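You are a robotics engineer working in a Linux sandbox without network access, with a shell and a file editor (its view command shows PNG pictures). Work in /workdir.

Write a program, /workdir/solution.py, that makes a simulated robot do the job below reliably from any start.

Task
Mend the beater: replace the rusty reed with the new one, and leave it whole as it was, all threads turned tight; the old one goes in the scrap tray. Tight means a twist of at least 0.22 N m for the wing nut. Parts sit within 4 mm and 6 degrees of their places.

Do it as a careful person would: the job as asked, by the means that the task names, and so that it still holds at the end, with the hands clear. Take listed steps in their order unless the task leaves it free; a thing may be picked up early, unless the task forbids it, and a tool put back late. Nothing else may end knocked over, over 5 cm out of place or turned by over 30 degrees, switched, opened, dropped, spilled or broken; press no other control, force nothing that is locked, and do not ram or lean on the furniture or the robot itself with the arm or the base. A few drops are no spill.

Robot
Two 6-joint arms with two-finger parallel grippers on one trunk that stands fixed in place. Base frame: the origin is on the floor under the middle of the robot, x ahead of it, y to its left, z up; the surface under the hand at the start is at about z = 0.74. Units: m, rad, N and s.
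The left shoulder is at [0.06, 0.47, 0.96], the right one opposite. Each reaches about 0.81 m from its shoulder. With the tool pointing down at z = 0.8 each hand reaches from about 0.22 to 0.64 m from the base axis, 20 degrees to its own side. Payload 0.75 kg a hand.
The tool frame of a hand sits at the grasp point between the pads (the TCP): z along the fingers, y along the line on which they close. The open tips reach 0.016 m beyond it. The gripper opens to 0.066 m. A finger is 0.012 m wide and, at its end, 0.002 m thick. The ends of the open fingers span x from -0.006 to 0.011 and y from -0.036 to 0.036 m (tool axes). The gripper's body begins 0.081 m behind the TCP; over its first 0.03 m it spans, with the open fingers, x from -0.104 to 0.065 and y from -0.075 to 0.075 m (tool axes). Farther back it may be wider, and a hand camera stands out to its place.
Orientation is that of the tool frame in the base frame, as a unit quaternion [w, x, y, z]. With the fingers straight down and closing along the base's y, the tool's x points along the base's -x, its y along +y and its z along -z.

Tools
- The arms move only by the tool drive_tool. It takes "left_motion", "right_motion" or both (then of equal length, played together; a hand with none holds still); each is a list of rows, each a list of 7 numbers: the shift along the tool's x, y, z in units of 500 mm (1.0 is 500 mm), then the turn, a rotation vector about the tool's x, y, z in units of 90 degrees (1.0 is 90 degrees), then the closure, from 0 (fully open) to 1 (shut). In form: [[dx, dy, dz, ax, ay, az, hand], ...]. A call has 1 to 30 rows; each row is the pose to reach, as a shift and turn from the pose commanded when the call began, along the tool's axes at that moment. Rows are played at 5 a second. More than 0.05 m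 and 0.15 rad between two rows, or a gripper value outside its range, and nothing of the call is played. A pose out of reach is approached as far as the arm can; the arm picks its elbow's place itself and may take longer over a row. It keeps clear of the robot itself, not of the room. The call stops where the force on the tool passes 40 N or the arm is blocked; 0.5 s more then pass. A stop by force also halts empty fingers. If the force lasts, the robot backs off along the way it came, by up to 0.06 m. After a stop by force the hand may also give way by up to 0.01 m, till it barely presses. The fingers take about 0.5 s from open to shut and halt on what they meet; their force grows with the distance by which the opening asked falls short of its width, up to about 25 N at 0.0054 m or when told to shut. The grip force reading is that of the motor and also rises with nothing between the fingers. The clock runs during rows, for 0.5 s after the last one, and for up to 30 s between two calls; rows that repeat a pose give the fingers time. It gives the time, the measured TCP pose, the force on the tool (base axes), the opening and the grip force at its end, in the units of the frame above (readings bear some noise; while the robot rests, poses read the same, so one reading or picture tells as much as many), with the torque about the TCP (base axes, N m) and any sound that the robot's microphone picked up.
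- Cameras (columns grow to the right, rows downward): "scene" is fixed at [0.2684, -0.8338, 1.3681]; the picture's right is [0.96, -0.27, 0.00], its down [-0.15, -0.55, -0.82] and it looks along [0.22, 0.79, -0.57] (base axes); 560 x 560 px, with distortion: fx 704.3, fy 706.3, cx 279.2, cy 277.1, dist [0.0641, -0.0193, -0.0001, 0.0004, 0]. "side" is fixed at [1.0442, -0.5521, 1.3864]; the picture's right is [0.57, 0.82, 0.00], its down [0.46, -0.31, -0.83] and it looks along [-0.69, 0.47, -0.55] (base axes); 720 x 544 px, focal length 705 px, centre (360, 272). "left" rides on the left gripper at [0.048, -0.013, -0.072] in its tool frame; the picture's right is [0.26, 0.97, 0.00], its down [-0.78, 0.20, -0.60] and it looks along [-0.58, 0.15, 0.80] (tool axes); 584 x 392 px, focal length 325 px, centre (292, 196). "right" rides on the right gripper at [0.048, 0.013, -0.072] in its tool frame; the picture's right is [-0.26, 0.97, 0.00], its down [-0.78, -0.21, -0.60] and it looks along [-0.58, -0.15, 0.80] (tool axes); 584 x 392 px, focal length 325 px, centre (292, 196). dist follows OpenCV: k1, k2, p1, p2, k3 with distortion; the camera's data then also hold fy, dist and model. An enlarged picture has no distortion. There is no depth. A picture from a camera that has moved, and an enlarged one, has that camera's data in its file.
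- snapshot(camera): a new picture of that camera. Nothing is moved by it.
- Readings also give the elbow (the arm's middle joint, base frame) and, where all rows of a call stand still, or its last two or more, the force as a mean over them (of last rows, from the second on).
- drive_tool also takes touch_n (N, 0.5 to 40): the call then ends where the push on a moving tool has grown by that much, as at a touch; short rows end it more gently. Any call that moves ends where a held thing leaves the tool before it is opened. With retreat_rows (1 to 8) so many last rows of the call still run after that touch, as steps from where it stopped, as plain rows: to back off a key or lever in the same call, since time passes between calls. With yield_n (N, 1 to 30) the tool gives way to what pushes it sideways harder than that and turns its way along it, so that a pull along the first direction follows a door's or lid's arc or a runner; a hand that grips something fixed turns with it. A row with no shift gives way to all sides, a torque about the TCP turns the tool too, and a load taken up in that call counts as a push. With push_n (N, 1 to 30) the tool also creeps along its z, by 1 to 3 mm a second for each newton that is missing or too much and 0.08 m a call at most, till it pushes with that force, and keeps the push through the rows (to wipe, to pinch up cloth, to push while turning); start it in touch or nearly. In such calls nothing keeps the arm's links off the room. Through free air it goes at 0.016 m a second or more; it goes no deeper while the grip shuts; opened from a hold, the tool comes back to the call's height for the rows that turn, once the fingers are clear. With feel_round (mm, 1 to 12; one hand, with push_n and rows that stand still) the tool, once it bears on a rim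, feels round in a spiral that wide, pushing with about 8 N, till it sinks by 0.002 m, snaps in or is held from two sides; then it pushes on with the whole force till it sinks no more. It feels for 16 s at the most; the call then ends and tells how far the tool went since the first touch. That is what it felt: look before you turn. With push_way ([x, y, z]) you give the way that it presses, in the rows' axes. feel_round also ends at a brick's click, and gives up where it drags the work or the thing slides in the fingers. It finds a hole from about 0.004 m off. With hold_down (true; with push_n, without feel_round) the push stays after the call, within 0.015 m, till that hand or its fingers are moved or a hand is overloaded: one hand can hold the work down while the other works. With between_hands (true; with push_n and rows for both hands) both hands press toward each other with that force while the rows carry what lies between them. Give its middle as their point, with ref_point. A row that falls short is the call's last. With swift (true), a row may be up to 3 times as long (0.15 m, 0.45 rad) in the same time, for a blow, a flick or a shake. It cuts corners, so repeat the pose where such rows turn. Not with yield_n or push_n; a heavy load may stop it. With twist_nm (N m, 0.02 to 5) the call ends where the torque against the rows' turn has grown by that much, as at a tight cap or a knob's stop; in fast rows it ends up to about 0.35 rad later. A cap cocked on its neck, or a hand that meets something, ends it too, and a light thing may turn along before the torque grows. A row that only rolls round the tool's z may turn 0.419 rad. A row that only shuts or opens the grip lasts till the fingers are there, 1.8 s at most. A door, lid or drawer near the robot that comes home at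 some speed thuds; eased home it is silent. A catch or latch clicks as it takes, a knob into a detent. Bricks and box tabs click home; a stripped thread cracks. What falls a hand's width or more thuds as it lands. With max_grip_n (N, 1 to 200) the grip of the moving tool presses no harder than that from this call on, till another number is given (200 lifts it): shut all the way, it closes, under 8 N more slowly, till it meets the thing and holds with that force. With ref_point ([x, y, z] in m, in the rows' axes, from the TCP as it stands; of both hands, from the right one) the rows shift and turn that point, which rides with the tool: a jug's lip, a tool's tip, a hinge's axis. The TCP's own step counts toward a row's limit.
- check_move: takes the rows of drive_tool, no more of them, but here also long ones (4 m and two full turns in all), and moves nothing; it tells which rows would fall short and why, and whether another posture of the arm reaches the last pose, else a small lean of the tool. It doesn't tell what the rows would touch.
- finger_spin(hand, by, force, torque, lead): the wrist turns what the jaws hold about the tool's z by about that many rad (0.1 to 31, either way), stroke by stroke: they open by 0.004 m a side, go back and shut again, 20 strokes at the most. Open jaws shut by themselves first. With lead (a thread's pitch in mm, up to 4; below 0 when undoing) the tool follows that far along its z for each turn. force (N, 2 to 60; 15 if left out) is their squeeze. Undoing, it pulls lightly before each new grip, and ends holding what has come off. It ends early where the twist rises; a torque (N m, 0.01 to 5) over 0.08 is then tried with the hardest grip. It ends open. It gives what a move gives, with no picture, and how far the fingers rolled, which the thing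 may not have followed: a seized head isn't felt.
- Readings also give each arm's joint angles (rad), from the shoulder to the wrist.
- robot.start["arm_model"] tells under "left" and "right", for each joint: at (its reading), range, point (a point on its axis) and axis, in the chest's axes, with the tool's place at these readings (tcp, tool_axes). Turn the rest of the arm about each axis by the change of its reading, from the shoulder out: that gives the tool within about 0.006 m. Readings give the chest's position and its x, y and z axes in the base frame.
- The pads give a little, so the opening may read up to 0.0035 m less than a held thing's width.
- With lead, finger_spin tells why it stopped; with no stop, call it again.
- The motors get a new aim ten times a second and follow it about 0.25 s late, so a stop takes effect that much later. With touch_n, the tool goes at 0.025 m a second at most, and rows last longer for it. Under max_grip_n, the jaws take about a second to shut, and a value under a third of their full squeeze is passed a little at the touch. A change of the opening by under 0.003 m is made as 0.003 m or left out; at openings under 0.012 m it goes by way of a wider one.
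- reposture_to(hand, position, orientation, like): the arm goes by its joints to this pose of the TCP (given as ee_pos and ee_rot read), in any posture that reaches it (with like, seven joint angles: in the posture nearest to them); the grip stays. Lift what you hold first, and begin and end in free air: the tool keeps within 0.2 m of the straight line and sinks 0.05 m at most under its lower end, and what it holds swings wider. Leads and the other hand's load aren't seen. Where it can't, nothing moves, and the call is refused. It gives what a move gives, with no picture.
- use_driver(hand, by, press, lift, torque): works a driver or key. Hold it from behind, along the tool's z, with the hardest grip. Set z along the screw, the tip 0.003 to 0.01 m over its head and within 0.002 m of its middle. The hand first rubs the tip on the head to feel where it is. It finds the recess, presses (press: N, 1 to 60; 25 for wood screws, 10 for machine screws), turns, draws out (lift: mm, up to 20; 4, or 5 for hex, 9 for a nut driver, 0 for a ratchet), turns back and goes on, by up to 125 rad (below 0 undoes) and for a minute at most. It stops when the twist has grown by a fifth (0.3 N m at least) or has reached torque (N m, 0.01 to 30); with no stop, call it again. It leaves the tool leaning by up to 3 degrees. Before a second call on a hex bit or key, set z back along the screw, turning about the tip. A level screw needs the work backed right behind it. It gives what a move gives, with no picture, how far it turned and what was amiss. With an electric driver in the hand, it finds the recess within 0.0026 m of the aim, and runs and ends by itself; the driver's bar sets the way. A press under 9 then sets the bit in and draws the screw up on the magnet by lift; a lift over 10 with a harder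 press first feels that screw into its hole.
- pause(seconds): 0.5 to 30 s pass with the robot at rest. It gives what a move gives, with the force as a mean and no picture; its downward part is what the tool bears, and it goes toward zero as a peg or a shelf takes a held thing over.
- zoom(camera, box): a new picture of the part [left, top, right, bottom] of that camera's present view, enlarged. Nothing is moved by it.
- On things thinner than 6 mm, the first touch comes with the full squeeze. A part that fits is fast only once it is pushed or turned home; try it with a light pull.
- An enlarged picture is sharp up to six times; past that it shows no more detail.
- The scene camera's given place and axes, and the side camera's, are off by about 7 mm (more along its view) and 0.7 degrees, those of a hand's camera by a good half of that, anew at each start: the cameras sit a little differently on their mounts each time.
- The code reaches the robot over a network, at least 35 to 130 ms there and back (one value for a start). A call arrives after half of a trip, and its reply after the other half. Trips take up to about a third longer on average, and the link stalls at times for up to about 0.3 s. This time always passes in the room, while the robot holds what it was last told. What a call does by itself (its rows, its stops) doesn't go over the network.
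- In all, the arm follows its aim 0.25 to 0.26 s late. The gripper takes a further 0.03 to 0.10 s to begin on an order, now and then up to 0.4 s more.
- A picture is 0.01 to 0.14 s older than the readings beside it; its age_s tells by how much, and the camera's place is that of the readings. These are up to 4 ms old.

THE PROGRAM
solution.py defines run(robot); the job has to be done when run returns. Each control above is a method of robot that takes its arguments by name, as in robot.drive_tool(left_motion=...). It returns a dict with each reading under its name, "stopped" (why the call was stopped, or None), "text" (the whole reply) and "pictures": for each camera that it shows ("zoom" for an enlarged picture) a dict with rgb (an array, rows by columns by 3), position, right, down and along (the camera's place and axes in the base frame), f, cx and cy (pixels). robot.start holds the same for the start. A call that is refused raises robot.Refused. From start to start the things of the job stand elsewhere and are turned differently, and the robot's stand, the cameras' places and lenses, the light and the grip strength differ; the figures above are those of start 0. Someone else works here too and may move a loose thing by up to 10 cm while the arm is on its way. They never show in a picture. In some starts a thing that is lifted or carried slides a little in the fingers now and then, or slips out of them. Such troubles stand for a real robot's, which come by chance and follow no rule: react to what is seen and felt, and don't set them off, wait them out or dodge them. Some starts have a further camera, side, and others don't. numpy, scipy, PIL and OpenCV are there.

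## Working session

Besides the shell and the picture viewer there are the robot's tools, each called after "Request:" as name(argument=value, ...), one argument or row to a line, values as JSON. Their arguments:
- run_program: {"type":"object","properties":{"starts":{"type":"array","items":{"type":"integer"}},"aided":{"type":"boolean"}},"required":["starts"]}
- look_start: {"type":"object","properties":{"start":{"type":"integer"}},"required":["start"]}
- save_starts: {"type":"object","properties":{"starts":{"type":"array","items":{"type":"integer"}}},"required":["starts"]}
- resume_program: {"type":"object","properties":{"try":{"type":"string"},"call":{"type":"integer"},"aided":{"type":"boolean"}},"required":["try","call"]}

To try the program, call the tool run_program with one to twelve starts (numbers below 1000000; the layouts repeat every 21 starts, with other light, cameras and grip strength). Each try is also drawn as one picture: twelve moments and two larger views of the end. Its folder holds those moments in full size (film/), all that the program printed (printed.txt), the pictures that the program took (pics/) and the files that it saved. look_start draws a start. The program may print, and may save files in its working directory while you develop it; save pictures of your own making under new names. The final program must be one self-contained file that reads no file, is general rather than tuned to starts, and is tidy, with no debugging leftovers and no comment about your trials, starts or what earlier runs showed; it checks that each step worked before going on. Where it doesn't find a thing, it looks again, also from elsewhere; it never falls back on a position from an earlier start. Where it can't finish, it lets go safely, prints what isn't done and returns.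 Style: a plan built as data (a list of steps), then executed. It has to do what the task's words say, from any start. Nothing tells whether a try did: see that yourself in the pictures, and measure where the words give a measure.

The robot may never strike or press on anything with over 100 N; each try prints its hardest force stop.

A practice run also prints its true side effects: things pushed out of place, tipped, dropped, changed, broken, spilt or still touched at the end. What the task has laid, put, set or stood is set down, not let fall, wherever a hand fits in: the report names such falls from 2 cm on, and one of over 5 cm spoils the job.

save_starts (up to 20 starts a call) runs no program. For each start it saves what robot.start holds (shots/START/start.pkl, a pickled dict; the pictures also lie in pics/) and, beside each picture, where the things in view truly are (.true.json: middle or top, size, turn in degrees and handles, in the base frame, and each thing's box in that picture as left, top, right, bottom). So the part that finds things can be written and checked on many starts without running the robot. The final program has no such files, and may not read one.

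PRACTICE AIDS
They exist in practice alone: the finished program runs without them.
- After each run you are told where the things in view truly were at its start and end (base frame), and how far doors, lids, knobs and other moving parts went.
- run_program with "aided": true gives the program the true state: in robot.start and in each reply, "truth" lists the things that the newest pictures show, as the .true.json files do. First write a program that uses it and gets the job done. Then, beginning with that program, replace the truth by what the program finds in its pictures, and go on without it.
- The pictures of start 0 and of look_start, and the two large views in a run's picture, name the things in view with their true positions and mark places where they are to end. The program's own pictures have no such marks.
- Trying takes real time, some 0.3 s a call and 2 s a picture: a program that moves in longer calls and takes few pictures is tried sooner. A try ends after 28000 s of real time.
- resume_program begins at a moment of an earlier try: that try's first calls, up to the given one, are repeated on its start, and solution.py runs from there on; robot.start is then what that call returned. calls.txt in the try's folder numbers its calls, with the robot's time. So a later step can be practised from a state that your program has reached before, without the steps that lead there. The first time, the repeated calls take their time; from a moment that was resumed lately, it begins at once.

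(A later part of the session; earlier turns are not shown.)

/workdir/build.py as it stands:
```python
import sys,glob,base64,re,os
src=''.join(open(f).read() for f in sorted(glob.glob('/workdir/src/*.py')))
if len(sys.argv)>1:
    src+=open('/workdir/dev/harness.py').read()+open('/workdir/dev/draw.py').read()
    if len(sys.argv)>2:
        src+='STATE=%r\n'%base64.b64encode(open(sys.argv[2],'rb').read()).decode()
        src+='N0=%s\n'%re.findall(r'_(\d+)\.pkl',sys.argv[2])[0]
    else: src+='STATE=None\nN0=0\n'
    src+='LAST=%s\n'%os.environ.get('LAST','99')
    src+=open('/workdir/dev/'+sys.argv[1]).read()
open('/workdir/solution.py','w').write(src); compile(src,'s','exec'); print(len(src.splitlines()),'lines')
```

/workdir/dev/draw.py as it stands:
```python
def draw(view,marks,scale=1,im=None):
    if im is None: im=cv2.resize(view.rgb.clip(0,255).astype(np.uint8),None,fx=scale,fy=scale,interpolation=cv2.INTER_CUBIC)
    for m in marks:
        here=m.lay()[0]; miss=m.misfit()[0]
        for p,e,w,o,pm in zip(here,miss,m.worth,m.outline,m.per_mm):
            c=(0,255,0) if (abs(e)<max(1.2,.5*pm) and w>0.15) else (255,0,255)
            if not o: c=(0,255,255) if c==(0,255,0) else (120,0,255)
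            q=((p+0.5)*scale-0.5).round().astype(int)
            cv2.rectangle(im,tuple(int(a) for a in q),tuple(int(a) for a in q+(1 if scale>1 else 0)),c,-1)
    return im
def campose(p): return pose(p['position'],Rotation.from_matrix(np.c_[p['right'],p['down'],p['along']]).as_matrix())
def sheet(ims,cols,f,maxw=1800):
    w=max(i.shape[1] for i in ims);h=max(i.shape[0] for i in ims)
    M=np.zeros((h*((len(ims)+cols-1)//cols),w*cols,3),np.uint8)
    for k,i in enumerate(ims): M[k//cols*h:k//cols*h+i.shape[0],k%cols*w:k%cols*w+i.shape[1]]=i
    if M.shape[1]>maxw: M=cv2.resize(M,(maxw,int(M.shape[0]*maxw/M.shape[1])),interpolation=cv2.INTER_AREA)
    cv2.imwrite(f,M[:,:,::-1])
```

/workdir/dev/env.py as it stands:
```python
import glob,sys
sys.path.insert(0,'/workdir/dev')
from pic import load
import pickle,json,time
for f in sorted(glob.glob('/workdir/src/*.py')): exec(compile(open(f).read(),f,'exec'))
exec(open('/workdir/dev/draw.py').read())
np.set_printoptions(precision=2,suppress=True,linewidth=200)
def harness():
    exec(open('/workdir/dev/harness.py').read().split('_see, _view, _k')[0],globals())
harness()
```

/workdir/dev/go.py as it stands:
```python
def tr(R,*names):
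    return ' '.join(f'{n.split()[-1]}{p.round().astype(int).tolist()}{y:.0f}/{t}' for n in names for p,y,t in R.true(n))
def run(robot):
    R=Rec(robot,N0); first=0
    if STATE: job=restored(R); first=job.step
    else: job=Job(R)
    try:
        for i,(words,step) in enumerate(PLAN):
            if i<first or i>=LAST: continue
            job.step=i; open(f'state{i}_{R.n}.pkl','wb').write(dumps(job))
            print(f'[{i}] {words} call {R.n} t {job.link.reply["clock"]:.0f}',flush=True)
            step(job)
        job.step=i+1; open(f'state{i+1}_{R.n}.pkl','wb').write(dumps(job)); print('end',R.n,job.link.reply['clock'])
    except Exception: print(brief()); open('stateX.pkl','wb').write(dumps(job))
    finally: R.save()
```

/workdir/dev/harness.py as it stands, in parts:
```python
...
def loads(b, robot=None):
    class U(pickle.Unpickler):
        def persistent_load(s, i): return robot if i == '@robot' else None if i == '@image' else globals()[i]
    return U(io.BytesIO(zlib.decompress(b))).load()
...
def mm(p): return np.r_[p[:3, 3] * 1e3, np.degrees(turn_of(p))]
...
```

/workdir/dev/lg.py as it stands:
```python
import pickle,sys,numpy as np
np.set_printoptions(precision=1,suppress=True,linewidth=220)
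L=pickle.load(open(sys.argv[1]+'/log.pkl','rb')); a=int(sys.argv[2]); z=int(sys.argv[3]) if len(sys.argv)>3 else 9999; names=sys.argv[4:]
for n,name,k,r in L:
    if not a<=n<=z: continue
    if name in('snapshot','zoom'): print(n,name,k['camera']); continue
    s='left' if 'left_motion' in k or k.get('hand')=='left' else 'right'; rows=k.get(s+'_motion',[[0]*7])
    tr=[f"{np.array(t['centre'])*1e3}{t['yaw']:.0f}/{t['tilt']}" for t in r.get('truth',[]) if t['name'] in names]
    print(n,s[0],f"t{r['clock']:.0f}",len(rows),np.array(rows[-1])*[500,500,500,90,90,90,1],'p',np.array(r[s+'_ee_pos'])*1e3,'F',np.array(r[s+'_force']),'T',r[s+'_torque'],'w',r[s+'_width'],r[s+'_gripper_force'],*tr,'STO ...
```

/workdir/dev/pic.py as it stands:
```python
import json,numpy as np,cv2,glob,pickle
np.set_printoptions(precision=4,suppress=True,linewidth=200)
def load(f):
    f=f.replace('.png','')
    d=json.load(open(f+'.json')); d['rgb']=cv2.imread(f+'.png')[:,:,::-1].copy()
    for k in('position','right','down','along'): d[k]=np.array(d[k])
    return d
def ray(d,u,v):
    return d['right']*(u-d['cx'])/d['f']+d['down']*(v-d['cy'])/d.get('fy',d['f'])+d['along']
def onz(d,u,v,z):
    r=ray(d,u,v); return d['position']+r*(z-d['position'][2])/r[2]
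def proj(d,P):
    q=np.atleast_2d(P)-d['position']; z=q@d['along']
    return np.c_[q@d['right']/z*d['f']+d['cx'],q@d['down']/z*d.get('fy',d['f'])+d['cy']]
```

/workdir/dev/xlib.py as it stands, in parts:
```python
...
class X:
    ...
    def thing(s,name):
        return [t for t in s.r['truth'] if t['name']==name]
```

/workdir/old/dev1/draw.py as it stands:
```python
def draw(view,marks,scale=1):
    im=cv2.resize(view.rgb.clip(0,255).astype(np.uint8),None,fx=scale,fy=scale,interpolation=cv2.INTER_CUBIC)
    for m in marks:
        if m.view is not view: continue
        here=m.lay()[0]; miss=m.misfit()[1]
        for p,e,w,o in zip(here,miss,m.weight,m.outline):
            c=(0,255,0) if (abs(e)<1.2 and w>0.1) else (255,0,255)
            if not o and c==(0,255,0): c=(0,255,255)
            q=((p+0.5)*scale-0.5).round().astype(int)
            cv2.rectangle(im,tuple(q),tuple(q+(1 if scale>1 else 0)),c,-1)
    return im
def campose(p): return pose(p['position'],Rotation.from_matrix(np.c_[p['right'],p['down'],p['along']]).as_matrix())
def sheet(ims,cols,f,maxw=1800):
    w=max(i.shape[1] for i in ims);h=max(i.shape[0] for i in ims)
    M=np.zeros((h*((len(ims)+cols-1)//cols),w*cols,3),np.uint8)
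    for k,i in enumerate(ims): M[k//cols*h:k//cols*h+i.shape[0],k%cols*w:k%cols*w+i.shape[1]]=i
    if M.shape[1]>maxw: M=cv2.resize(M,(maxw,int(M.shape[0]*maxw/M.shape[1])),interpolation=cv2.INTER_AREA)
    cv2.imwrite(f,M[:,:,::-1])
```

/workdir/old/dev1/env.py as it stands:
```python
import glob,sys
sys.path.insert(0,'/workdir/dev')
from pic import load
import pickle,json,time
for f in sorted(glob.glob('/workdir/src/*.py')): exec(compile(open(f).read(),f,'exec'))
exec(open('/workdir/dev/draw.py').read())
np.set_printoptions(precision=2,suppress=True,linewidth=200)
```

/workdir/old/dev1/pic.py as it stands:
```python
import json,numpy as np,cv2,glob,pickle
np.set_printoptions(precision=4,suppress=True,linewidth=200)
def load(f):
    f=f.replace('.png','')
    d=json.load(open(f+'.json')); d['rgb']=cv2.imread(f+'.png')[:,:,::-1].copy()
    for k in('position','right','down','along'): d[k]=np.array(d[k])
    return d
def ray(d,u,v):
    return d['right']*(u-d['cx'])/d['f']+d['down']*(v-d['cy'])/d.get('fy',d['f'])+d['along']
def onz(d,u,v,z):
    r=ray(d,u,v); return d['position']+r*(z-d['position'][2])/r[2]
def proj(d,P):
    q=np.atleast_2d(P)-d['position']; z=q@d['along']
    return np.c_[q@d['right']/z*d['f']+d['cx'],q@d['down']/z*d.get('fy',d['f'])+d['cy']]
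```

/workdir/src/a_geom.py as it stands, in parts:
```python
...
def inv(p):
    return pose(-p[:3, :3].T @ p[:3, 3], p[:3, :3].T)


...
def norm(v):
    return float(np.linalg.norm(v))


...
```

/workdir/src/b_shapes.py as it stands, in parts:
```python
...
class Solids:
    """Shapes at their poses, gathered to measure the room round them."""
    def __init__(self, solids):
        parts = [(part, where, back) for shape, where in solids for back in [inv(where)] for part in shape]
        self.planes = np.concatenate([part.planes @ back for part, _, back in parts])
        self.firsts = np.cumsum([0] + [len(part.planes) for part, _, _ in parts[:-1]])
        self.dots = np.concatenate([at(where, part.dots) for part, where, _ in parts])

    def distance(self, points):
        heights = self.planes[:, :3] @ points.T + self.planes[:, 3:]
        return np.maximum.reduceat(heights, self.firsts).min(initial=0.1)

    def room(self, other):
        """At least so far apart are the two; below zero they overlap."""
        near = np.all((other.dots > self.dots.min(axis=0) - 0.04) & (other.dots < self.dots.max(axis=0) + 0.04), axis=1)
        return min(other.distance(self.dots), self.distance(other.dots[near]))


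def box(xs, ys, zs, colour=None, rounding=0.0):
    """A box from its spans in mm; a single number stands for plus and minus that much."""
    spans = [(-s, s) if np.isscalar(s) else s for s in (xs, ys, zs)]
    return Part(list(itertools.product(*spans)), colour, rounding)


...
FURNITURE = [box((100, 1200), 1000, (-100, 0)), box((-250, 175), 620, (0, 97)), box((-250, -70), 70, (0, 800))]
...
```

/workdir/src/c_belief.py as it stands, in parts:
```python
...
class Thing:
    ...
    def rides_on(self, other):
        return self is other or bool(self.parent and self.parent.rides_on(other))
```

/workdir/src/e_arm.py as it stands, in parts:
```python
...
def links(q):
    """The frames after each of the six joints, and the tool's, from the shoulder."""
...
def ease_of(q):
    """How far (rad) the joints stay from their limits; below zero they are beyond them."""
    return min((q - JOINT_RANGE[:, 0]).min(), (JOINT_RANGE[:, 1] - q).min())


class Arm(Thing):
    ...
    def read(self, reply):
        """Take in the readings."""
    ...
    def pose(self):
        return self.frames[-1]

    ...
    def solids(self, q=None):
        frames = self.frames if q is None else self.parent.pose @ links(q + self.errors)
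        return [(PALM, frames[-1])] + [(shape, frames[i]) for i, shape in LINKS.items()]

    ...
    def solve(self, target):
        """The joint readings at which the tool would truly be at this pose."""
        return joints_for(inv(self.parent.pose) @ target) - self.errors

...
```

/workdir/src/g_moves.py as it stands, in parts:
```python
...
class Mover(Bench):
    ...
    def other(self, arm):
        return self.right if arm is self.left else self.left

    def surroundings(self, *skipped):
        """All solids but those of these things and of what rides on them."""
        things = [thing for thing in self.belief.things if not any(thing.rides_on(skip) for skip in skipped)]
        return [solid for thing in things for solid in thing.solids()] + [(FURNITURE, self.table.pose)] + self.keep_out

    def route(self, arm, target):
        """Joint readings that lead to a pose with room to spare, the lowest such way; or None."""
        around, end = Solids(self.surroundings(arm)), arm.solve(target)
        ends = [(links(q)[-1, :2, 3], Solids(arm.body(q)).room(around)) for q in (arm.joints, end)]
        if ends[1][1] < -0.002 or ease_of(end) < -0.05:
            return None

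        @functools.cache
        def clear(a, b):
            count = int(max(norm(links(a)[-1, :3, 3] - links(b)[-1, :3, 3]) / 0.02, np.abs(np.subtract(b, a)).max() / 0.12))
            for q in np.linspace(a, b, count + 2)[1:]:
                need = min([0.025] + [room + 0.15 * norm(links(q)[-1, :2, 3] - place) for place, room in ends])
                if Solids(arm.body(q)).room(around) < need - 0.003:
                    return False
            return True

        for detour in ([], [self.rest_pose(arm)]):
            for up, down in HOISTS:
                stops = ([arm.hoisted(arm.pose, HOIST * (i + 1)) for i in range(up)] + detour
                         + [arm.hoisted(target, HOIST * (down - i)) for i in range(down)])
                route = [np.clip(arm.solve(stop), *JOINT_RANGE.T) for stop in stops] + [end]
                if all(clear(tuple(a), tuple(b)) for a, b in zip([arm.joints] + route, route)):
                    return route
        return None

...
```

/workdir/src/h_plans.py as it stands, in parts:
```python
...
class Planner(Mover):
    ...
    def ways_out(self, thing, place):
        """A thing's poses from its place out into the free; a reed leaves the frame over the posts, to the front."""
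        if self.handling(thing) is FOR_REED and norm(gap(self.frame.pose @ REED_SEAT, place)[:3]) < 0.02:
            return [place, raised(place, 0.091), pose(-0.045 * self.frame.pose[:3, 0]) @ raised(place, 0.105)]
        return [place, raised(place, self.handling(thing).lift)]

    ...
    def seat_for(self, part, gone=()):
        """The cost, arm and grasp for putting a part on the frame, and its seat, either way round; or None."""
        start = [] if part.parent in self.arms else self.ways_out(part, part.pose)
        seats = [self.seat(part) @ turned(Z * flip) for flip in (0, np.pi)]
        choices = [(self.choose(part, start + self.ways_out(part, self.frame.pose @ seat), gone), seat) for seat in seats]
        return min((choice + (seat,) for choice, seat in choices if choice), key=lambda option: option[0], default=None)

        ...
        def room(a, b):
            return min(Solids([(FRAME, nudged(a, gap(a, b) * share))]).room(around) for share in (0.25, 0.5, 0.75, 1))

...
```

View /workdir/runs/013_start6/film.png

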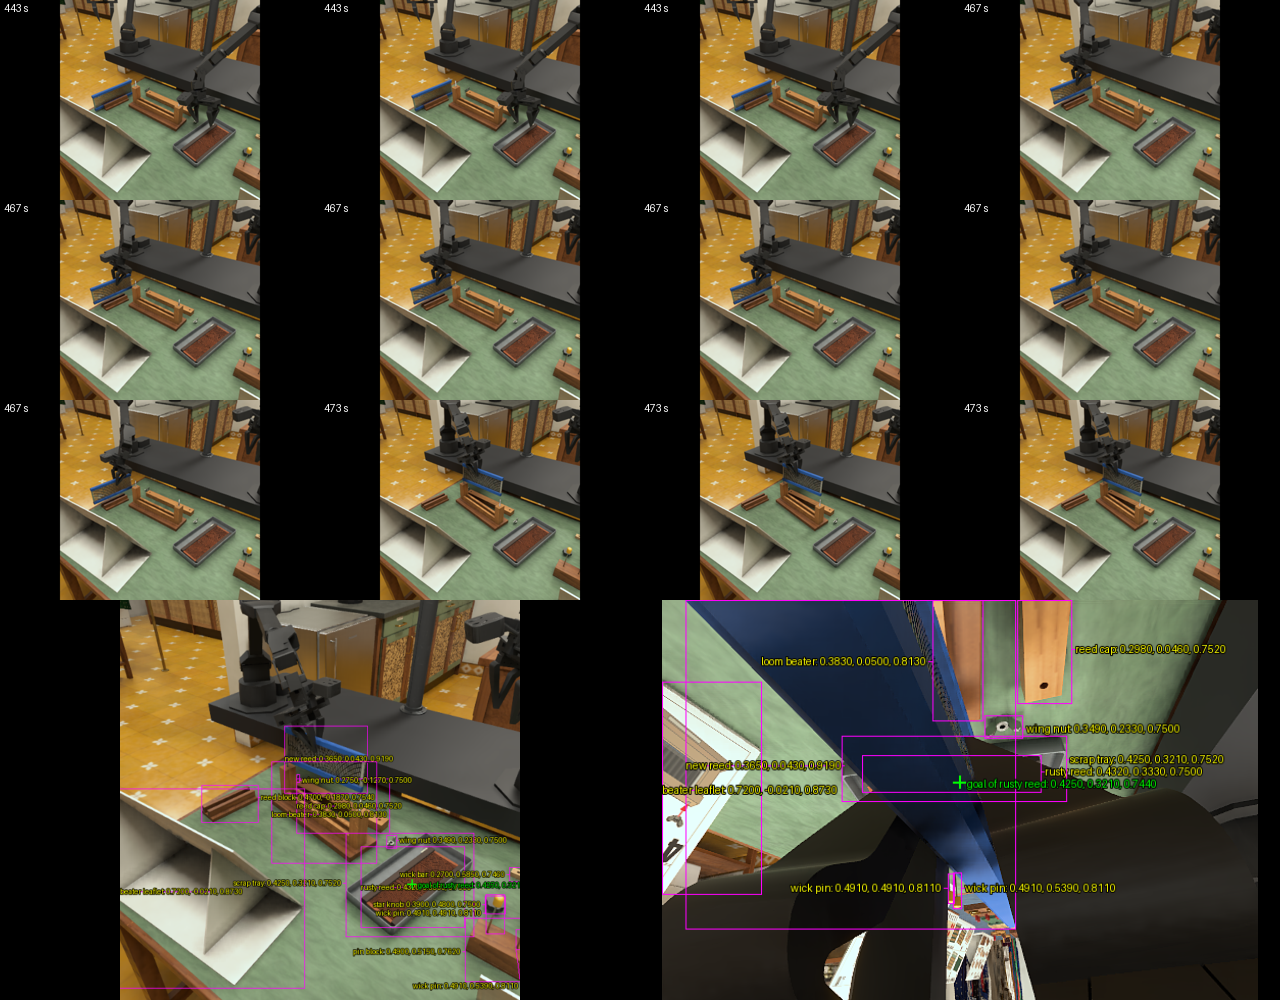

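```bash
cd /workdir && cat > /tmp/a3.py <<'E'
exec(open('/workdir/dev/env.py').read())
import glob
b,cam,things=loads(open(glob.glob('/workdir/runs/013_start6/see0221_005.pkl')[0],'rb').read())
arm=b.right; r=b.new_reed
c=b.seat_for(r); seat=c[3]
way=b.ways_out(r,b.frame.pose@seat); tgt=way[-1]@inv(r.value)
route=b.route(arm,tgt); print(len(route))
around=Solids(b.surroundings(arm)); fr=Solids(b.frame.solids())
for a,z in zip([arm.joints]+route,route):
    for q in np.linspace(a,z,25):
        body=arm.body(q); print(mm(body[-1][1])[[0,1,2,5]], round(Solids(body).room(around)*1e3,1), round(Solids(body[-1:]).room(fr)*1e3,1))
L=pickle.load(open('/workdir/runs/013_start6/log.pkl','rb'))
print(np.array([l for l in L if l[0]==222][0][2]['right_motion'])*[500,500,500,90,90,90,1])
E
python /tmp/a3.py; cat /tmp/o1.txt /tmp/o2.txt
```

```text
1
[ 470.62 -188.05  788.34   80.36] -27.0 56.9
[ 468.21 -179.67  789.86   83.78] -25.8 55.2
[ 465.61 -171.11  791.48   87.26] -24.1 53.4
[ 462.84 -162.39  793.21   90.81] -21.7 46.8
[ 459.9  -153.51  795.08   94.42] -19.1 38.8
[ 456.77 -144.47  797.08   98.1 ] -15.9 35.7
[ 453.48 -135.29  799.23  101.84] -12.0 28.2
[ 450.01 -125.96  801.53  105.65] -7.3 21.9
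[ 446.38 -116.5   804.    109.53] -1.9 13.9
[ 442.57 -106.92  806.65  113.47] 4.3 8.1
[438.59 -97.22 809.48 117.48] -1.2 -1.2
[434.45 -87.42 812.51 121.55] -4.3 -4.3
[430.13 -77.53 815.74 125.69] -12.3 -12.3
[425.65 -67.55 819.18 129.88] -12.2 -12.2
[420.99 -57.5  822.84 134.13] -6.7 -6.7
[416.17 -47.39 826.73 138.43] -3.3 -3.3
[411.17 -37.24 830.86 142.79] -0.7 -0.7
[406.   -27.05 835.23 147.18] 5.0 5.0
[400.66 -16.84 839.85 151.62] 10.9 10.9
[395.14  -6.62 844.73 156.09] 13.6 13.6
[389.44   3.58 849.87 160.59] 16.3 16.3
[383.56  13.76 855.28 165.11] 21.0 21.0
[377.51  23.9  860.97 169.64] 21.2 21.2
[371.27  33.97 866.95 174.16] 15.0 15.0
[364.84  43.98 873.21 178.67] 24.0 24.0
[[  11.03    7.81    6.87   -0.13    2.35   -5.48    1.  ]
 [  13.87   18.36    2.55   -1.46    3.6   -10.42    1.  ]
 [  16.96   29.08   -2.12   -2.97    4.76  -15.41    1.  ]
 [  20.26   39.95   -7.17   -4.68    5.81  -20.46    1.  ]
 [  23.77   50.96  -12.6    -6.59    6.74  -25.56    1.  ]
 [  27.47   62.08  -18.45   -8.68    7.53  -30.72    1.  ]
 [  31.35   73.29  -24.72  -10.95    8.15  -35.92    1.  ]
 [  35.39   84.56  -31.45  -13.41    8.58  -41.16    1.  ]
 [  39.59   95.87  -38.63  -16.03    8.81  -46.43    1.  ]
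 [  43.92  107.18  -46.3   -18.81    8.81  -51.74    1.  ]
 [  48.38  118.46  -54.45  -21.74    8.56  -57.06    1.  ]
 [  52.94  129.68  -63.1   -24.81    8.04  -62.4     1.  ]
 [  57.6   140.81  -72.27  -28.01    7.23  -67.75    1.  ]
 [  62.35  151.8   -81.95  -31.33    6.1   -73.09    1.  ]
 [  67.16  162.63  -92.16  -34.74    4.65  -78.41    1.  ]
 [  72.02  173.24 -102.88  -38.24    2.84  -83.7     1.  ]
 [  76.93  183.61 -114.13  -41.8     0.65  -88.94    1.  ]
 [  76.93  183.61 -114.13  -41.8     0.65  -88.94    1.  ]]
0 [ 510. -155.] inf -> [350.0, -110.0, 10] 0.00 r lean-0 off0 | nuts ['0.00 l', '0.00 r'] | new 0.00 r lean-0 off0 | old 0.24 l lean-24 off20 | cap 0.05 r lean-12 off0 [ 455. -110.] 10 4s
1 [ 510. -105.] inf -> [350.0, -30.0, -10] 0.04 r lean-12 off0 | nuts ['0.00 l', '0.00 r'] | new 0.00 r lean-0 off0 | old 0.07 l lean-12 off20 | cap 0.04 r lean-12 off0 [440. -90.] -10 4s
2 [ 460. -105.] inf -> [350.0, -105.0, 10] 0.00 r lean-0 off0 | nuts ['0.00 l', '0.00 r'] | new 0.00 r lean-0 off0 | old 0.18 l lean-24 off20 | cap 0.06 r lean-12 off0 [ 455. -105.] 10 4s
3 [460.  45.] 0.88 -> [360.0, 45.0, 0] 0.04 l lean-12 off0 | nuts ['0.00 l', '0.00 r'] | new 0.07 r lean-18 off0 | old 0.00 l lean-0 off0 | cap 0.00 l lean-0 off0 [260.  45.] 0 6s
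4 [460. -55.] 0.84 -> [360.0, -40.0, 0] 0.04 r lean-12 off0 | nuts ['0.00 l', '0.00 r'] | new 0.00 r lean-0 off0 | old 0.09 l lean-12 off20 | cap 0.00 r lean-0 off0 [260. -40.] 0 6s
5 [460.  45.] 0.83 -> [360.0, 15.0, 0] 0.04 l lean-12 off0 | nuts ['0.00 l', '0.00 r'] | new 0.04 r lean-12 off0 | old 0.01 l lean-6 off0 | cap 0.01 l lean-6 off0 [260.  15.] 0 6s
6 [410.  45.] 0.18 -> None NONE | nuts ['0.00 l', '0.00 r'] | new 0.15 r lean-24 off20 | old 0.01 l lean-6 off0 | cap 0.01 l lean-6 off0 [305.  45.] 0 2s
7 [410.  45.] 0.25 -> None NONE | nuts ['0.00 l', '0.00 r'] | new 0.23 r lean-18 off20 | old 0.01 l lean-6 off0 | cap 0.01 l lean-6 off0 [305.  45.] 0 2s
8 [460.  45.] 0.82 -> [360.0, 30.0, 0] 0.04 l lean-12 off0 | nuts ['0.00 l', '0.00 r'] | new 0.07 r lean-12 off-20 | old 0.00 l lean-0 off0 | cap 0.00 l lean-0 off0 [260.  30.] 0 7s
9 [ 460. -155.] inf -> [350.0, -125.0, 20] 0.00 r lean-0 off0 | nuts ['0.00 l', '0.00 r'] | new 0.00 r lean-0 off0 | old 0.36 l lean-24 off20 | cap 0.07 r lean-6 off0 [ 470. -125.] 20 4s
10 [ 460. -105.] inf -> [350.0, -90.0, -10] 0.00 r lean-0 off0 | nuts ['0.00 l', '0.00 r'] | new 0.00 r lean-0 off0 | old 0.32 l lean18 off40 | cap 0.05 r lean-12 off0 [455. -90.] -10 5s
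11 [460. -55.] 0.85 -> [360.0, -10.0, 0] 0.04 r lean-12 off0 | nuts ['0.00 l', '0.00 r'] | new 0.01 r lean-6 off0 | old 0.08 l lean-6 off0 | cap 0.01 r lean-6 off0 [260. -10.] 0 6s
12 [460.  45.] 0.80 -> [370.0, 45.0, 0] 0.04 l lean-12 off0 | nuts ['0.00 l', '0.00 r'] | new 0.10 r lean-18 off0 | old 0.00 l lean-0 off0 | cap 0.00 l lean-0 off0 [260.  45.] 0 6s
13 [ 460. -105.] inf -> [350.0, -90.0, 20] 0.00 r lean-0 off0 | nuts ['0.00 l', '0.00 r'] | new 0.00 r lean-0 off0 | old 0.22 l lean-18 off20 | cap 0.07 r lean-12 off0 [ 470. -110.] 5 4s
14 [ 560. -155.] inf -> [370.0, -155.0, 0] 0.11 r lean-18 off0 | nuts ['0.00 r', '0.00 r'] | new 0.00 r lean-0 off0 | old 0.77 l lean24 off60 | cap 0.01 r lean-0 off0 [ 470. -155.] 0 3s
15 [460.  45.] 0.80 -> [360.0, 15.0, 0] 0.04 l lean-12 off0 | nuts ['0.00 l', '0.00 r'] | new 0.04 r lean-12 off0 | old 0.01 l lean-6 off0 | cap 0.01 l lean-6 off0 [260.  15.] 0 6s
16 [460. -55.] 0.85 -> [380.0, -40.0, 10] 0.04 r lean-12 off0 | nuts ['0.00 l', '0.00 r'] | new 0.00 r lean-0 off0 | old 0.17 l lean-18 off0 | cap 0.00 r lean-0 off0 [ 290. -100.] 10 5s
17 [ 460. -105.] inf -> [370.0, -45.0, 0] 0.00 r lean-0 off0 | nuts ['0.00 l', '0.00 r'] | new 0.00 r lean-0 off0 | old 0.10 l lean-18 off20 | cap 0.07 r lean-12 off0 [ 470. -105.] 0 5s
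18 [410.  -5.] 0.22 -> None NONE | nuts ['0.00 l', '0.00 r'] | new 0.09 r lean-12 off20 | old 0.07 l lean-12 off20 | cap 0.07 r lean-12 off0 [305.  -5.] 0 2s
19 [460. -55.] 0.85 -> [380.0, -10.0, 0] 0.04 r lean-12 off0 | nuts ['0.00 l', '0.00 r'] | new 0.03 r lean-6 off0 | old 0.05 l lean-12 off0 | cap 0.01 r lean-6 off0 [275. -10.] 0 6s
20 [460. -55.] 0.85 -> [360.0, -25.0, 0] 0.04 r lean-12 off0 | nuts ['0.00 l', '0.00 r'] | new 0.00 r lean-0 off0 | old 0.04 l lean-12 off0 | cap 0.00 r lean-0 off0 [260. -25.] 0 6s
```

```bash
cd /workdir && python - <<'E'
p='src/g_moves.py'; s=open(p).read()
a=s.index('        around, end = Solids(self.surroundings(arm))'); b=s.index('        for detour in')
s=s[:a]+'''        bases = [thing for thing in self.belief.things if thing.parent is self.table and thing.found] + [self.other(arm)]
        obstacles = [[solid for thing in self.belief.things if thing.rides_on(base) for solid in thing.solids()]
                     for base in bases] + [[(FURNITURE, self.table.pose)]] + [[solid] for solid in self.keep_out]
        obstacles, end = [Solids(solids) for solids in obstacles], arm.solve(target)

        def rooms(q):
            body = Solids(arm.body(q))
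            return np.array([body.room(obstacle) for obstacle in obstacles])

        ends = [(links(q)[-1, :2, 3], rooms(q)) for q in (arm.joints, end)]
        if ends[1][1].min() < -0.002 or ease_of(end) < -0.05:
            return None

        @functools.cache
        def clear(a, b):
            count = int(max(norm(links(a)[-1, :3, 3] - links(b)[-1, :3, 3]) / 0.02, np.abs(np.subtract(b, a)).max() / 0.12))
            for q in np.linspace(a, b, count + 2)[1:]:
                need = np.minimum(*(room + 0.2 * norm(links(q)[-1, :2, 3] - place) for place, room in ends))
                if np.any(rooms(q) < np.minimum(need, 0.028) - 0.003):
                    return False
            return True

'''+s[b:]
open(p,'w').write(s)
p='src/b_shapes.py'; s=open(p).read()
old=s[s.index('    def room(self, other):'):s.index('def box(')]
new='''    def room(self, other):
        """At least so far apart are the two; below zero they overlap."""
        return min(a.distance(b.dots[np.all((b.dots > a.low) & (b.dots < a.high), axis=1)])
                   for a, b in ((self, other), (other, self)))


'''
s=s.replace(old,new)
s=s.replace("""for part, where, _ in parts])

    def distance""","""for part, where, _ in parts])
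        self.low, self.high = self.dots.min(axis=0) - 0.04, self.dots.max(axis=0) + 0.04

    def distance""")
s=s.replace("min(initial=0.1)","min(initial=0.04)")
open(p,'w').write(s)
E
export OMP_NUM_THREADS=1 OPENBLAS_NUM_THREADS=1; time python /tmp/a3.py | head -60 | awk 'NR%4==1'; python build.py go.py runs/010_start6/state8_205.pkl
```

```text
5
[ 470.95 -187.99  793.98   80.34] -23.9 40.0
[ 471.24 -187.93  801.49   80.32] -19.8 40.0
[ 471.36 -187.9   809.     80.31] -15.5 40.0
[ 471.32 -187.91  816.5    80.31] -11.2 40.0
[ 471.11 -187.96  823.99   80.33] -6.7 40.0
[ 470.74 -188.03  831.47   80.35] -2.1 40.0
[ 470.84 -187.99  837.08   80.35] 1.1 40.0
[ 471.16 -187.9   844.58   80.33] 5.2 40.0
[ 471.32 -187.85  852.08   80.32] 9.4 40.0
[ 471.32 -187.85  859.58   80.32] 13.7 40.0
[ 471.16 -187.9   867.09   80.33] 18.2 40.0
[ 470.84 -187.99  874.59   80.34] 22.8 40.0
[ 470.73 -188.01  880.21   80.35] 26.1 40.0
[ 471.09 -187.88  887.7    80.33] 30.2 40.0
1757 lines
real	0m0.654s
user	0m0.561s
sys	0m0.089s
```

Request:
resume_program(
  try="010_start6",
  call=205,
  aided=true,
)

```text
start 6: the program ran to its end; ended at 783 s after 251 calls; force stops 0; side effects: none; picture: runs/014_start6/film.png
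truly, at the start (base frame, m): new reed middle [0.47, -0.188, 0.795], turned -10.0 degrees; reed cap middle [0.41, 0.045, 0.863], turned -90.0 degrees; wing nut middle [0.41, 0.174, 0.885], turned -90.0 degrees; wing nut middle [0.41, -0.084, 0.885], turned -90.0 degrees; rusty reed middle [0.41, 0.045, 0.815], turned -90.0 degrees; scrap top [0.425, 0.321, 0.744], turned -101.0 degrees; loom beater middle [0.41, 0.045, 0.813], turned -90.0 degrees; reed block middle [0.47, -0.188, 0.754], turned -100.0 degrees; scrap tray middle [0.425, 0.321, 0.752], turned -101.0 degrees; beater leaflet middle [0.72, -0.021, 0.873], turned -87.0 degrees; wick pin middle [0.491, 0.491, 0.811], turned -90.0 degrees
truly, at the end (base frame, m): new reed middle [0.407, 0.046, 0.815], turned 88.0 degrees; reed cap middle [0.407, 0.046, 0.863], turned -92.0 degrees; wing nut middle [0.349, 0.233, 0.75], turned 179.0 degrees; wing nut middle [0.275, -0.127, 0.75], turned 0.0 degrees; rusty reed middle [0.432, 0.333, 0.75], turned -11.0 degrees; scrap top [0.425, 0.321, 0.744], turned -101.0 degrees; loom beater middle [0.407, 0.045, 0.813], turned -92.0 degrees; reed block middle [0.47, -0.186, 0.754], turned -100.0 degrees; beater leaflet middle [0.72, -0.021, 0.873], turned -87.0 degrees; scrap tray middle [0.425, 0.321, 0.752], turned -101.0 degrees
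[8] set the new reed in the frame call 205 t 443
   sits [[ 0.72  0.57 -1.83]
 [ 0.44  0.57 -0.71]]
[9] put the cap back call 320 t 602
   sits [[ 0.23  0.99 -0.02]
 [-0.98  0.99 -0.75]]
end 456 781.3
```

```bash
cd /workdir && python - <<'E'
import pickle,numpy as np
T=pickle.load(open('dev/layouts.pkl','rb'))
for i in range(21):
    g=lambda n:[t for t in T[i] if t['name']==n]
    b=np.array(g('loom beater')[0]['centre'])
    print(i,(b[:2]*1e3).round(),[(((np.array(t['centre'])-b)[:2]*1e3).round().tolist(),t['yaw'],t['size']) for t in g('beater leaflet')], [(((np.array(t['centre'])-b)[:2]*1e3).round().tolist(),t['yaw']) for n in('new reed','scrap tray') for t in g(n)])
E
python dev/lg.py runs/014_start6 222 320 'new reed' | grep -v 'snapshot\|zoom' | sed 's/ T \[[^]]*\]//' | cut -c1-170
```

```text
0 [ 510. -155.] [] [([-22.0, -234.0], -9.0), ([-3.0, 283.0], -93.0)]
1 [ 510. -105.] [] [([-41.0, -202.0], -4.0), ([-20.0, 285.0], -104.0)]
2 [ 460. -105.] [([278.0, 51.0], -87.0, [0.42, 0.193, 0.265])] [([82.0, -245.0], -6.0), ([4.0, 264.0], -78.0)]
3 [460.  45.] [] [([-52.0, -222.0], -18.0), ([12.0, 260.0], -81.0)]
4 [460. -55.] [([284.0, 27.0], -99.0, [0.42, 0.193, 0.265])] [([3.0, -205.0], -2.0), ([-60.0, 280.0], -73.0)]
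5 [460.  45.] [] [([-87.0, -229.0], -1.0), ([-59.0, 259.0], -91.0)]
6 [410.  45.] [([310.0, -66.0], -87.0, [0.42, 0.193, 0.265])] [([60.0, -233.0], -10.0), ([15.0, 276.0], -101.0)]
7 [410.  45.] [([289.0, 59.0], -93.0, [0.42, 0.193, 0.265])] [([-4.0, -226.0], 19.0), ([9.0, 291.0], -70.0)]
8 [460.  45.] [] [([-28.0, -222.0], -3.0), ([-17.0, 274.0], -70.0)]
9 [ 460. -155.] [] [([-58.0, -245.0], 2.0), ([-45.0, 265.0], -102.0)]
10 [ 460. -105.] [] [([-73.0, -238.0], -7.0), ([-57.0, 244.0], -97.0)]
11 [460. -55.] [([238.0, 52.0], -81.0, [0.42, 0.193, 0.265])] [([-20.0, -238.0], -3.0), ([-54.0, 283.0], -104.0)]
12 [460.  45.] [([239.0, -35.0], -92.0, [0.42, 0.193, 0.265])] [([-19.0, -203.0], -5.0), ([24.0, 274.0], -88.0)]
13 [ 460. -105.] [] [([6.0, -212.0], -11.0), ([11.0, 278.0], -66.0)]
14 [ 560. -155.] [] [([-101.0, -205.0], -2.0), ([-44.0, 283.0], -71.0)]
15 [460.  45.] [] [([-79.0, -238.0], -8.0), ([-33.0, 273.0], -99.0)]
16 [460. -55.] [] [([-34.0, -216.0], -4.0), ([-40.0, 265.0], -75.0)]
17 [ 460. -105.] [([240.0, -16.0], -96.0, [0.42, 0.193, 0.265])] [([-55.0, -225.0], -13.0), ([38.0, 289.0], -90.0)]
18 [410.  -5.] [([234.0, -16.0], -96.0, [0.42, 0.193, 0.265])] [([-43.0, -215.0], 2.0), ([18.0, 291.0], -89.0)]
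19 [460. -55.] [([253.0, -13.0], -93.0, [0.42, 0.193, 0.265])] [([-52.0, -201.0], 4.0), ([-28.0, 291.0], -92.0)]
20 [460. -55.] [([263.0, 77.0], -93.0, [0.42, 0.193, 0.265])] [([-44.0, -209.0], 7.0), ([1.0, 261.0], -95.0)]
222 r t474 24 [  81.6  181.3 -110.8  -41.2    2.3  -88.9    1. ] p [362.4  22.8 941. ] F [1.8 1.5 1.8] w 0.0073 33.2 [365.  43. 920.]89/1  
224 r t479 8 [  3.7 -46.3  10.5  -0.3  -0.3  -0.1   1. ] p [405.4  20.8 924.9] F [-10.  -10.8  -4. ] w 0.0073 32.7 [407.  42. 904.]89/0  
225 l t482 15 [-150.9 -169.4  230.3   -3.9  -25.9   -7.6    0. ] p [272.3 141.9 891.7] F [ 0.1 -0.6  3.4] w 0.0655 0.0 [407.  42. 904.]89/0  
226 r t483 2 [ 3.7 -0.1  7.1 -0.1  0.2  0.4  1. ] p [405.3  20.8 917.1] F [-6.6 -7.7 -0.5] w 0.0073 33.0 [407.  41. 896.]89/1  
229 r t489 2 [-2.5 -1.2 -0.   0.3 -0.7  0.1  1. ] p [408.2  23.9 918.3] F [-1.3 -3.3  0.4] w 0.0073 32.7 [410.  45. 898.]89/0  
230 r t490 2 [ -6.4   1.5 -16.2   0.3  -0.8  -0.4   1. ] p [406.1  22.8 918.1] F [ 9.4 11.5 -2.6] w 0.0073 33.4 [408.  43. 897.]89/1  
231 r t491 2 [-1.1 -0.1 -2.2  0.1 -0.2 -0.1  1. ] p [405.8  22.7 921.6] F [ 8.7 10.6 -3.1] w 0.0073 32.3 [408.  43. 901.]89/0  
232 r t492 2 [ 1.  -1.  -0.   0.3  0.3 -0.2  1. ] p [406.6  22.1 923.1] F [11.9 13.  -1.7] w 0.0073 33.2 [409.  43. 902.]89/0  
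233 r t493 2 [-0.6  0.3  2.7  0.  -0.7  0.2  1. ] p [406.8  24.2 923.5] F [11.1 12.  -0.8] w 0.0073 32.5 [409.  45. 903.]89/1  
234 r t494 2 [ 3.5 -0.1  1.8  0.1  0.7 -0.2  1. ] p [405.5  22.3 918.3] F [12.9 13.9 -1.9] w 0.0073 33.1 [408.  43. 898.]89/1  
235 r t496 2 [-0.6 -0.4 -1.7  0.2 -0.1 -0.1  1. ] p [405.9  21.8 918.6] F [ 7.6  8.5 -3. ] w 0.0073 33.1 [408.  43. 898.]89/0  
236 r t496 2 [-0.8 -0.1 -1.5  0.1 -0.1 -0.   1. ] p [405.7  21.4 918.8] F [ 3.9  4.7 -5.7] w 0.0073 32.5 [408.  42. 898.]89/0  
239 r t501 2 [-2.   0.4 -0.  -0.1 -0.6  0.3  1. ] p [405.8  21.3 920.8] F [-0.2  1.2 -6.2] w 0.0073 33.0 [408.  42. 900.]89/0  
240 r t502 2 [-1.2 -0.  -0.   0.  -0.3  0.1  1. ] p [405.2  22.6 921.9] F [ 3.6  3.9 -4.5] w 0.0073 33.3 [407.  44. 901.]89/1  
241 r t503 2 [-0.6  1.1  1.5  1.1  0.8 -0.2  1. ] p [405.4  24.  921.9] F [ 5.4  5.3 -3.2] w 0.0073 33.0 [408.  45. 901.]88/1  
242 r t504 2 [ 1.3  0.4  0.9 -0.1  0.2 -0.8  1. ] p [405.7  24.5 922.1] F [11.2 13.2 -1.5] w 0.0073 33.2 [408.  45. 901.]89/1  
243 r t505 2 [ 1.9  0.9  1.5 -0.2  0.3  0.1  1. ] p [405.5  24.3 921.5] F [ 9.1  9.6 -1.5] w 0.0073 32.7 [408.  45. 900.]89/1  
244 r t506 2 [ 1.5  0.7  1.1 -0.1  0.2  0.8  1. ] p [405.2  23.2 920.3] F [ 9.5 10.7 -2.1] w 0.0073 32.4 [408.  44. 899.]88/1  
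245 r t507 2 [-1.   1.  -0.  -0.3 -0.3 -0.5  1. ] p [403.6  22.6 917.3] F [10.8 14.3 -2. ] w 0.0073 32.8 [406.  43. 896.]89/1  
246 r t508 2 [-1.7 -0.8 -2.1  0.3 -0.4 -0.1  1. ] p [403.4  22.5 917.6] F [ 6.9  8.3 -3.6] w 0.0073 33.1 [406.  43. 896.]89/1  
249 r t512 2 [-0.9 -1.9 -2.2  0.6 -0.1  0.4  1. ] p [403.5  23.  919. ] F [ 3.6  4.2 -4.6] w 0.0073 32.9 [406.  43. 898.]88/1  
250 r t513 2 [-0.3 -1.1 -0.   0.3 -0.1 -0.7  1. ] p [406.1  23.7 922.5] F [ 9.1 12.6 -1. ] w 0.0073 32.6 [409.  44. 901.]89/2  
251 r t514 2 [ 1.2  2.4  1.8 -0.6  0.   1.1  1. ] p [404.4  24.3 922.3] F [ 8.1 10.2 -3.3] w 0.0073 33.4 [407.  45. 902.]89/2  
252 r t515 2 [ 2.9 -0.6  1.2  0.2  0.6 -0.3  1. ] p [404.5  23.3 921.5] F [ 9.2 10.9 -0.7] w 0.0073 32.9 [407.  44. 901.]88/1  
253 r t516 2 [ 0.2  0.5  0.5  0.4  0.4 -0.6  1. ] p [405.6  21.2 919.9] F [ 6.6  6.9 -2.1] w 0.0073 32.5 [409.  41. 899.]89/2  
254 r t517 2 [-2.2  2.4 -0.  -0.7 -0.6 -0.2  1. ] p [403.9  22.7 920.2] F [ 9.9 11.4 -2. ] w 0.0073 32.8 [407.  43. 899.]89/2  
255 r t518 2 [ 0.   0.   0.   0.  -0.   0.7  1. ] p [403.2  22.1 920.1] F [ 0.1 -0.2 -4.9] w 0.0073 32.8 [406.  43. 899.]88/1  
256 r t519 2 [-0.9 -0.8 -0.   0.2 -0.2 -0.8  1. ] p [403.3  23.3 921.1] F [ 0.8  1.4 -3.6] w 0.0073 33.6 [406.  44. 900.]89/2  
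259 r t523 2 [ 1.3 -1.4 -0.   0.4  0.4  0.5  1. ] p [404.4  23.  922. ] F [ 6.9  8.5 -0.6] w 0.0073 32.7 [407.  44. 901.]88/2  
260 r t524 2 [ 1.3  1.2 -0.  -0.4  0.4 -0.   1. ] p [404.   22.3 921.7] F [ 6.2  8.2 -1.8] w 0.0073 32.9 [407.  43. 901.]89/2  
261 r t525 2 [ 0.   0.   0.  -0.  -0.   0.1  1. ] p [403.9  22.2 921.7] F [ 6.   9.4 -2.1] w 0.0073 32.9 [407.  43. 901.]89/2  
262 r t526 2 [ 0.   0.   0.   0.  -0.   0.1  1. ] p [403.8  22.1 921.8] F [ 1.4  1.1 -3. ] w 0.0073 33.5 [407.  43. 901.]88/2  
263 r t527 2 [-0.8  0.9 -0.  -0.3 -0.2  0.2  1. ] p [403.7  22.2 922. ] F [ 4.9  6.5 -2.1] w 0.0073 33.5 [407.  43. 901.]88/2  
264 r t528 2 [ 0.   0.   0.  -0.  -0.  -0.5  1. ] p [402.7  22.4 922.2] F [ 3.3  4.8 -2.4] w 0.0073 33.3 [405.  43. 901.]89/2  
265 r t530 2 [-0.1 -2.5 -0.   0.7 -0.   0.4  1. ] p [403.5  21.7 922. ] F [ 0.9 -0.7 -3.9] w 0.0073 32.5 [407.  42. 901.]88/2  
266 r t530 2 [-1.1  0.2  0.4  0.3 -0.  -0.4  1. ] p [403.3  23.3 922.6] F [ 3.3  3.4 -3.1] w 0.0073 32.8 [407.  44. 901.]88/2  
269 r t536 7 [11.2 -3.  23.4 -3.3  0.9  1.1  1. ] p [406.5  23.5 906.3] F [ -8.6 -10.4  -2.8] w 0.0073 32.8 [408.  44. 885.]89/1  
272 r t544 15 [28.6  2.8 52.6 -0.1  0.  -0.4  1. ] p [406.7  22.9 852.7] F [1.4 2.2 2.6] w 0.0073 32.9 [409.  44. 832.]89/0  
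273 r t545 2 [ -8.2  -2.4 -13.5   0.9  -1.2  -0.3   1. ] p [407.1  21.5 849.4] F [ 7.2 10.1 -4.1] w 0.0073 32.9 [409.  42. 828.]89/0  
276 r t550 2 [-2.5  0.6 -0.  -0.2 -0.7  0.2  1. ] p [405.8  22.5 850.7] F [ 6.7  7.1 -4.2] w 0.0073 32.7 [408.  44. 830.]89/0  
277 r t551 2 [-1.3 -0.7 -0.   0.2 -0.4 -0.2  1. ] p [406.3  23.4 851.3] F [ 5.4  7.2 -2.9] w 0.0073 32.9 [409.  44. 831.]89/1  
278 r t552 2 [-0.2 -0.3 -0.   0.1 -0.1 -0.1  1. ] p [406.9  24.4 851.8] F [ 5.4  6.8 -3.4] w 0.0073 33.2 [409.  46. 832.]89/1  
279 r t553 2 [ 1.2  1.4 -0.  -0.4  0.3  0.7  1. ] p [406.5  24.2 851.9] F [ 7.1  8.8 -3.5] w 0.0073 33.4 [409.  45. 832.]89/1  
280 r t554 2 [ 1.3 -0.6 -0.   0.2  0.4 -0.1  1. ] p [406.4  23.2 851.8] F [ 2.4  4.7 -4.6] w 0.0073 33.1 [409.  44. 831.]89/1  
281 r t555 2 [ 0.   0.   0.   0.  -0.  -0.6  1. ] p [406.5  23.1 851.9] F [ 7.5  8.6 -3.2] w 0.0073 32.9 [409.  44. 831.]89/0  
282 r t556 2 [-0.9  0.8 -0.  -0.2 -0.3  0.1  1. ] p [406.2  23.3 852.3] F [ 1.5  3.  -3.8] w 0.0073 33.1 [409.  44. 832.]89/1  
283 r t557 2 [-0.9 -1.  -0.   0.3 -0.3  0.   1. ] p [406.2  23.5 852.5] F [ 1.9  3.2 -3.7] w 0.0073 33.0 [409.  45. 832.]89/1  
286 r t562 2 [-0.9  1.9  1.5  0.8  0.7 -0.2  1. ] p [407.5  24.8 853.2] F [ 4.7  5.2 -2.9] w 0.0073 32.8 [410.  46. 832.]89/1  
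287 r t562 2 [ 1.4  3.   0.2 -0.7  0.6 -0.1  1. ] p [404.2  22.3 851.9] F [-2.1 -1.5 -4.3] w 0.0073 33.0 [406.  43. 831.]89/1  
288 r t564 2 [-2.9 -1.7  0.2  0.7 -0.7 -0.1  1. ] p [406.5  25.  853.5] F [ 5.3  5.6 -2.8] w 0.0073 33.6 [409.  46. 833.]89/1  
289 r t565 2 [ 1.7  1.8 -0.  -0.5  0.5  0.2  1. ] p [404.7  24.  853. ] F [ 0.3 -0.3 -3.3] w 0.0073 33.5 [407.  45. 832.]89/1  
290 r t566 2 [-1.1 -1.2 -0.   0.3 -0.3  0.1  1. ] p [405.2  24.4 853.4] F [ 3.7  2.8 -1.5] w 0.0073 32.8 [408.  45. 833.]89/1  
293 r t571 2 [ 0.5 -0.4 -0.   0.1  0.1 -0.9  1. ] p [405.5  24.7 854.1] F [ 2.1  2.6 -2.6] w 0.0073 32.8 [408.  46. 833.]89/1  
294 r t572 2 [0.5 0.5 0.6 0.4 0.6 0.2 1. ] p [405.   25.1 853.7] F [ 3.1  3.4 -2.5] w 0.0073 33.5 [408.  46. 833.]89/1  
295 r t573 2 [ 1.5  0.9 -0.  -0.2  0.4  0.1  1. ] p [403.9  23.9 853.3] F [-2.  -2.7 -3. ] w 0.0073 32.9 [406.  44. 832.]89/1  
296 r t574 2 [-1.5 -1.6 -0.   0.4 -0.4 -0.   1. ] p [406.4  25.6 854. ] F [ 6.7  6.8 -1.2] w 0.0073 32.9 [409.  46. 833.]89/2  
297 r t575 2 [ 2.1  2.2 -0.  -0.6  0.6 -0.7  1. ] p [404.1  24.3 853.3] F [ 2.7  3.6 -2.4] w 0.0073 33.4 [407.  45. 832.]89/2  
298 r t576 2 [ 0.  0.  0. -0. -0.  1.  1.] p [403.3  23.7 853.3] F [-1.9 -2.7 -2.4] w 0.0073 33.5 [406.  44. 832.]89/2  
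299 r t577 2 [-1.8 -1.9 -0.   0.5 -0.5 -0.7  1. ] p [404.8  24.4 853.9] F [-1.2 -1.5 -2.4] w 0.0073 33.3 [408.  45. 833.]89/2  
300 r t578 2 [ 0.   0.   0.   0.   0.  -0.2  1. ] p [404.6  24.7 854.1] F [-1.7 -2.1 -2.7] w 0.0073 32.8 [407.  45. 833.]89/2  
303 r t582 2 [ 0.   0.   0.  -0.  -0.   0.7  1. ] p [404.9  25.1 855. ] F [ 2.5  3.3 -2.2] w 0.0073 32.6 [408.  46. 834.]89/2  
304 r t583 2 [0.  0.  0.  0.  0.  0.1 1. ] p [404.9  25.1 855. ] F [ 1.2  1.2 -1.7] w 0.0073 33.0 [408.  46. 834.]89/2  
305 r t584 2 [ 0.7  1.1  2.1 -0.1 -0.3 -0.3  1. ] p [406.3  25.7 854.2] F [5.7 6.7 0.6] w 0.0073 33.3 [409.  46. 833.]89/2  
306 r t585 2 [ 2.1  2.2 -0.  -0.6  0.6  0.9  1. ] p [403.6  24.5 853.1] F [ 2.5  1.3 -2.8] w 0.0073 32.6 [406.  45. 832.]88/1  
307 r t586 2 [ 1.3 -3.2 -1.1 -0.2 -0.4 -1.   1. ] p [404.4  24.  853.8] F [ 1.7  2.3 -2.9] w 0.0073 33.0 [407.  45. 833.]89/1  
308 r t587 2 [ 0.3 -1.  -0.4 -0.1 -0.2  0.4  1. ] p [404.7  23.7 853.8] F [ 2.5  2.7 -2. ] w 0.0073 32.6 [407.  44. 833.]89/1  
309 r t588 2 [0.  0.  0.  0.  0.  0.9 1. ] p [405.1  23.3 853.9] F [ 4.8  4.5 -1.5] w 0.0073 33.4 [408.  44. 833.]89/1  
310 r t589 2 [ 0.   0.   0.   0.  -0.  -0.7  1. ] p [404.9  24.1 853.9] F [ 5.   8.  -1.6] w 0.0073 32.9 [407.  45. 833.]89/1  
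313 r t594 7 [14.1  0.8 25.9 -1.1  0.9  0.5  1. ] p [405.7  23.  835.5] F [-0.4 -0.4  4.1] w 0.007 33.0 [408.  44. 815.]89/1  
316 r t598 2 [-2.5 -0.5  1.9  0.2  0.2 -0.2  1. ] p [407.1  24.3 835.5] F [ -9.6 -12.1   3.7] w 0.007 33.2 [409.  45. 815.]89/0  
317 r t600 3 [0.  0.  0.  0.  0.  0.  0.4] p [407.   24.4 835.6] F [-0.8 -1.   0.3] w 0.04 0.0 [409.  45. 815.]89/0  
318 r t602 7 [-32.2  -3.9 -68.9   1.   -1.3   0.    0.4] p [406.8  23.7 887.7] F [-1.3  0.5 -5.4] w 0.04 0.0 [409.  45. 815.]89/0  
```

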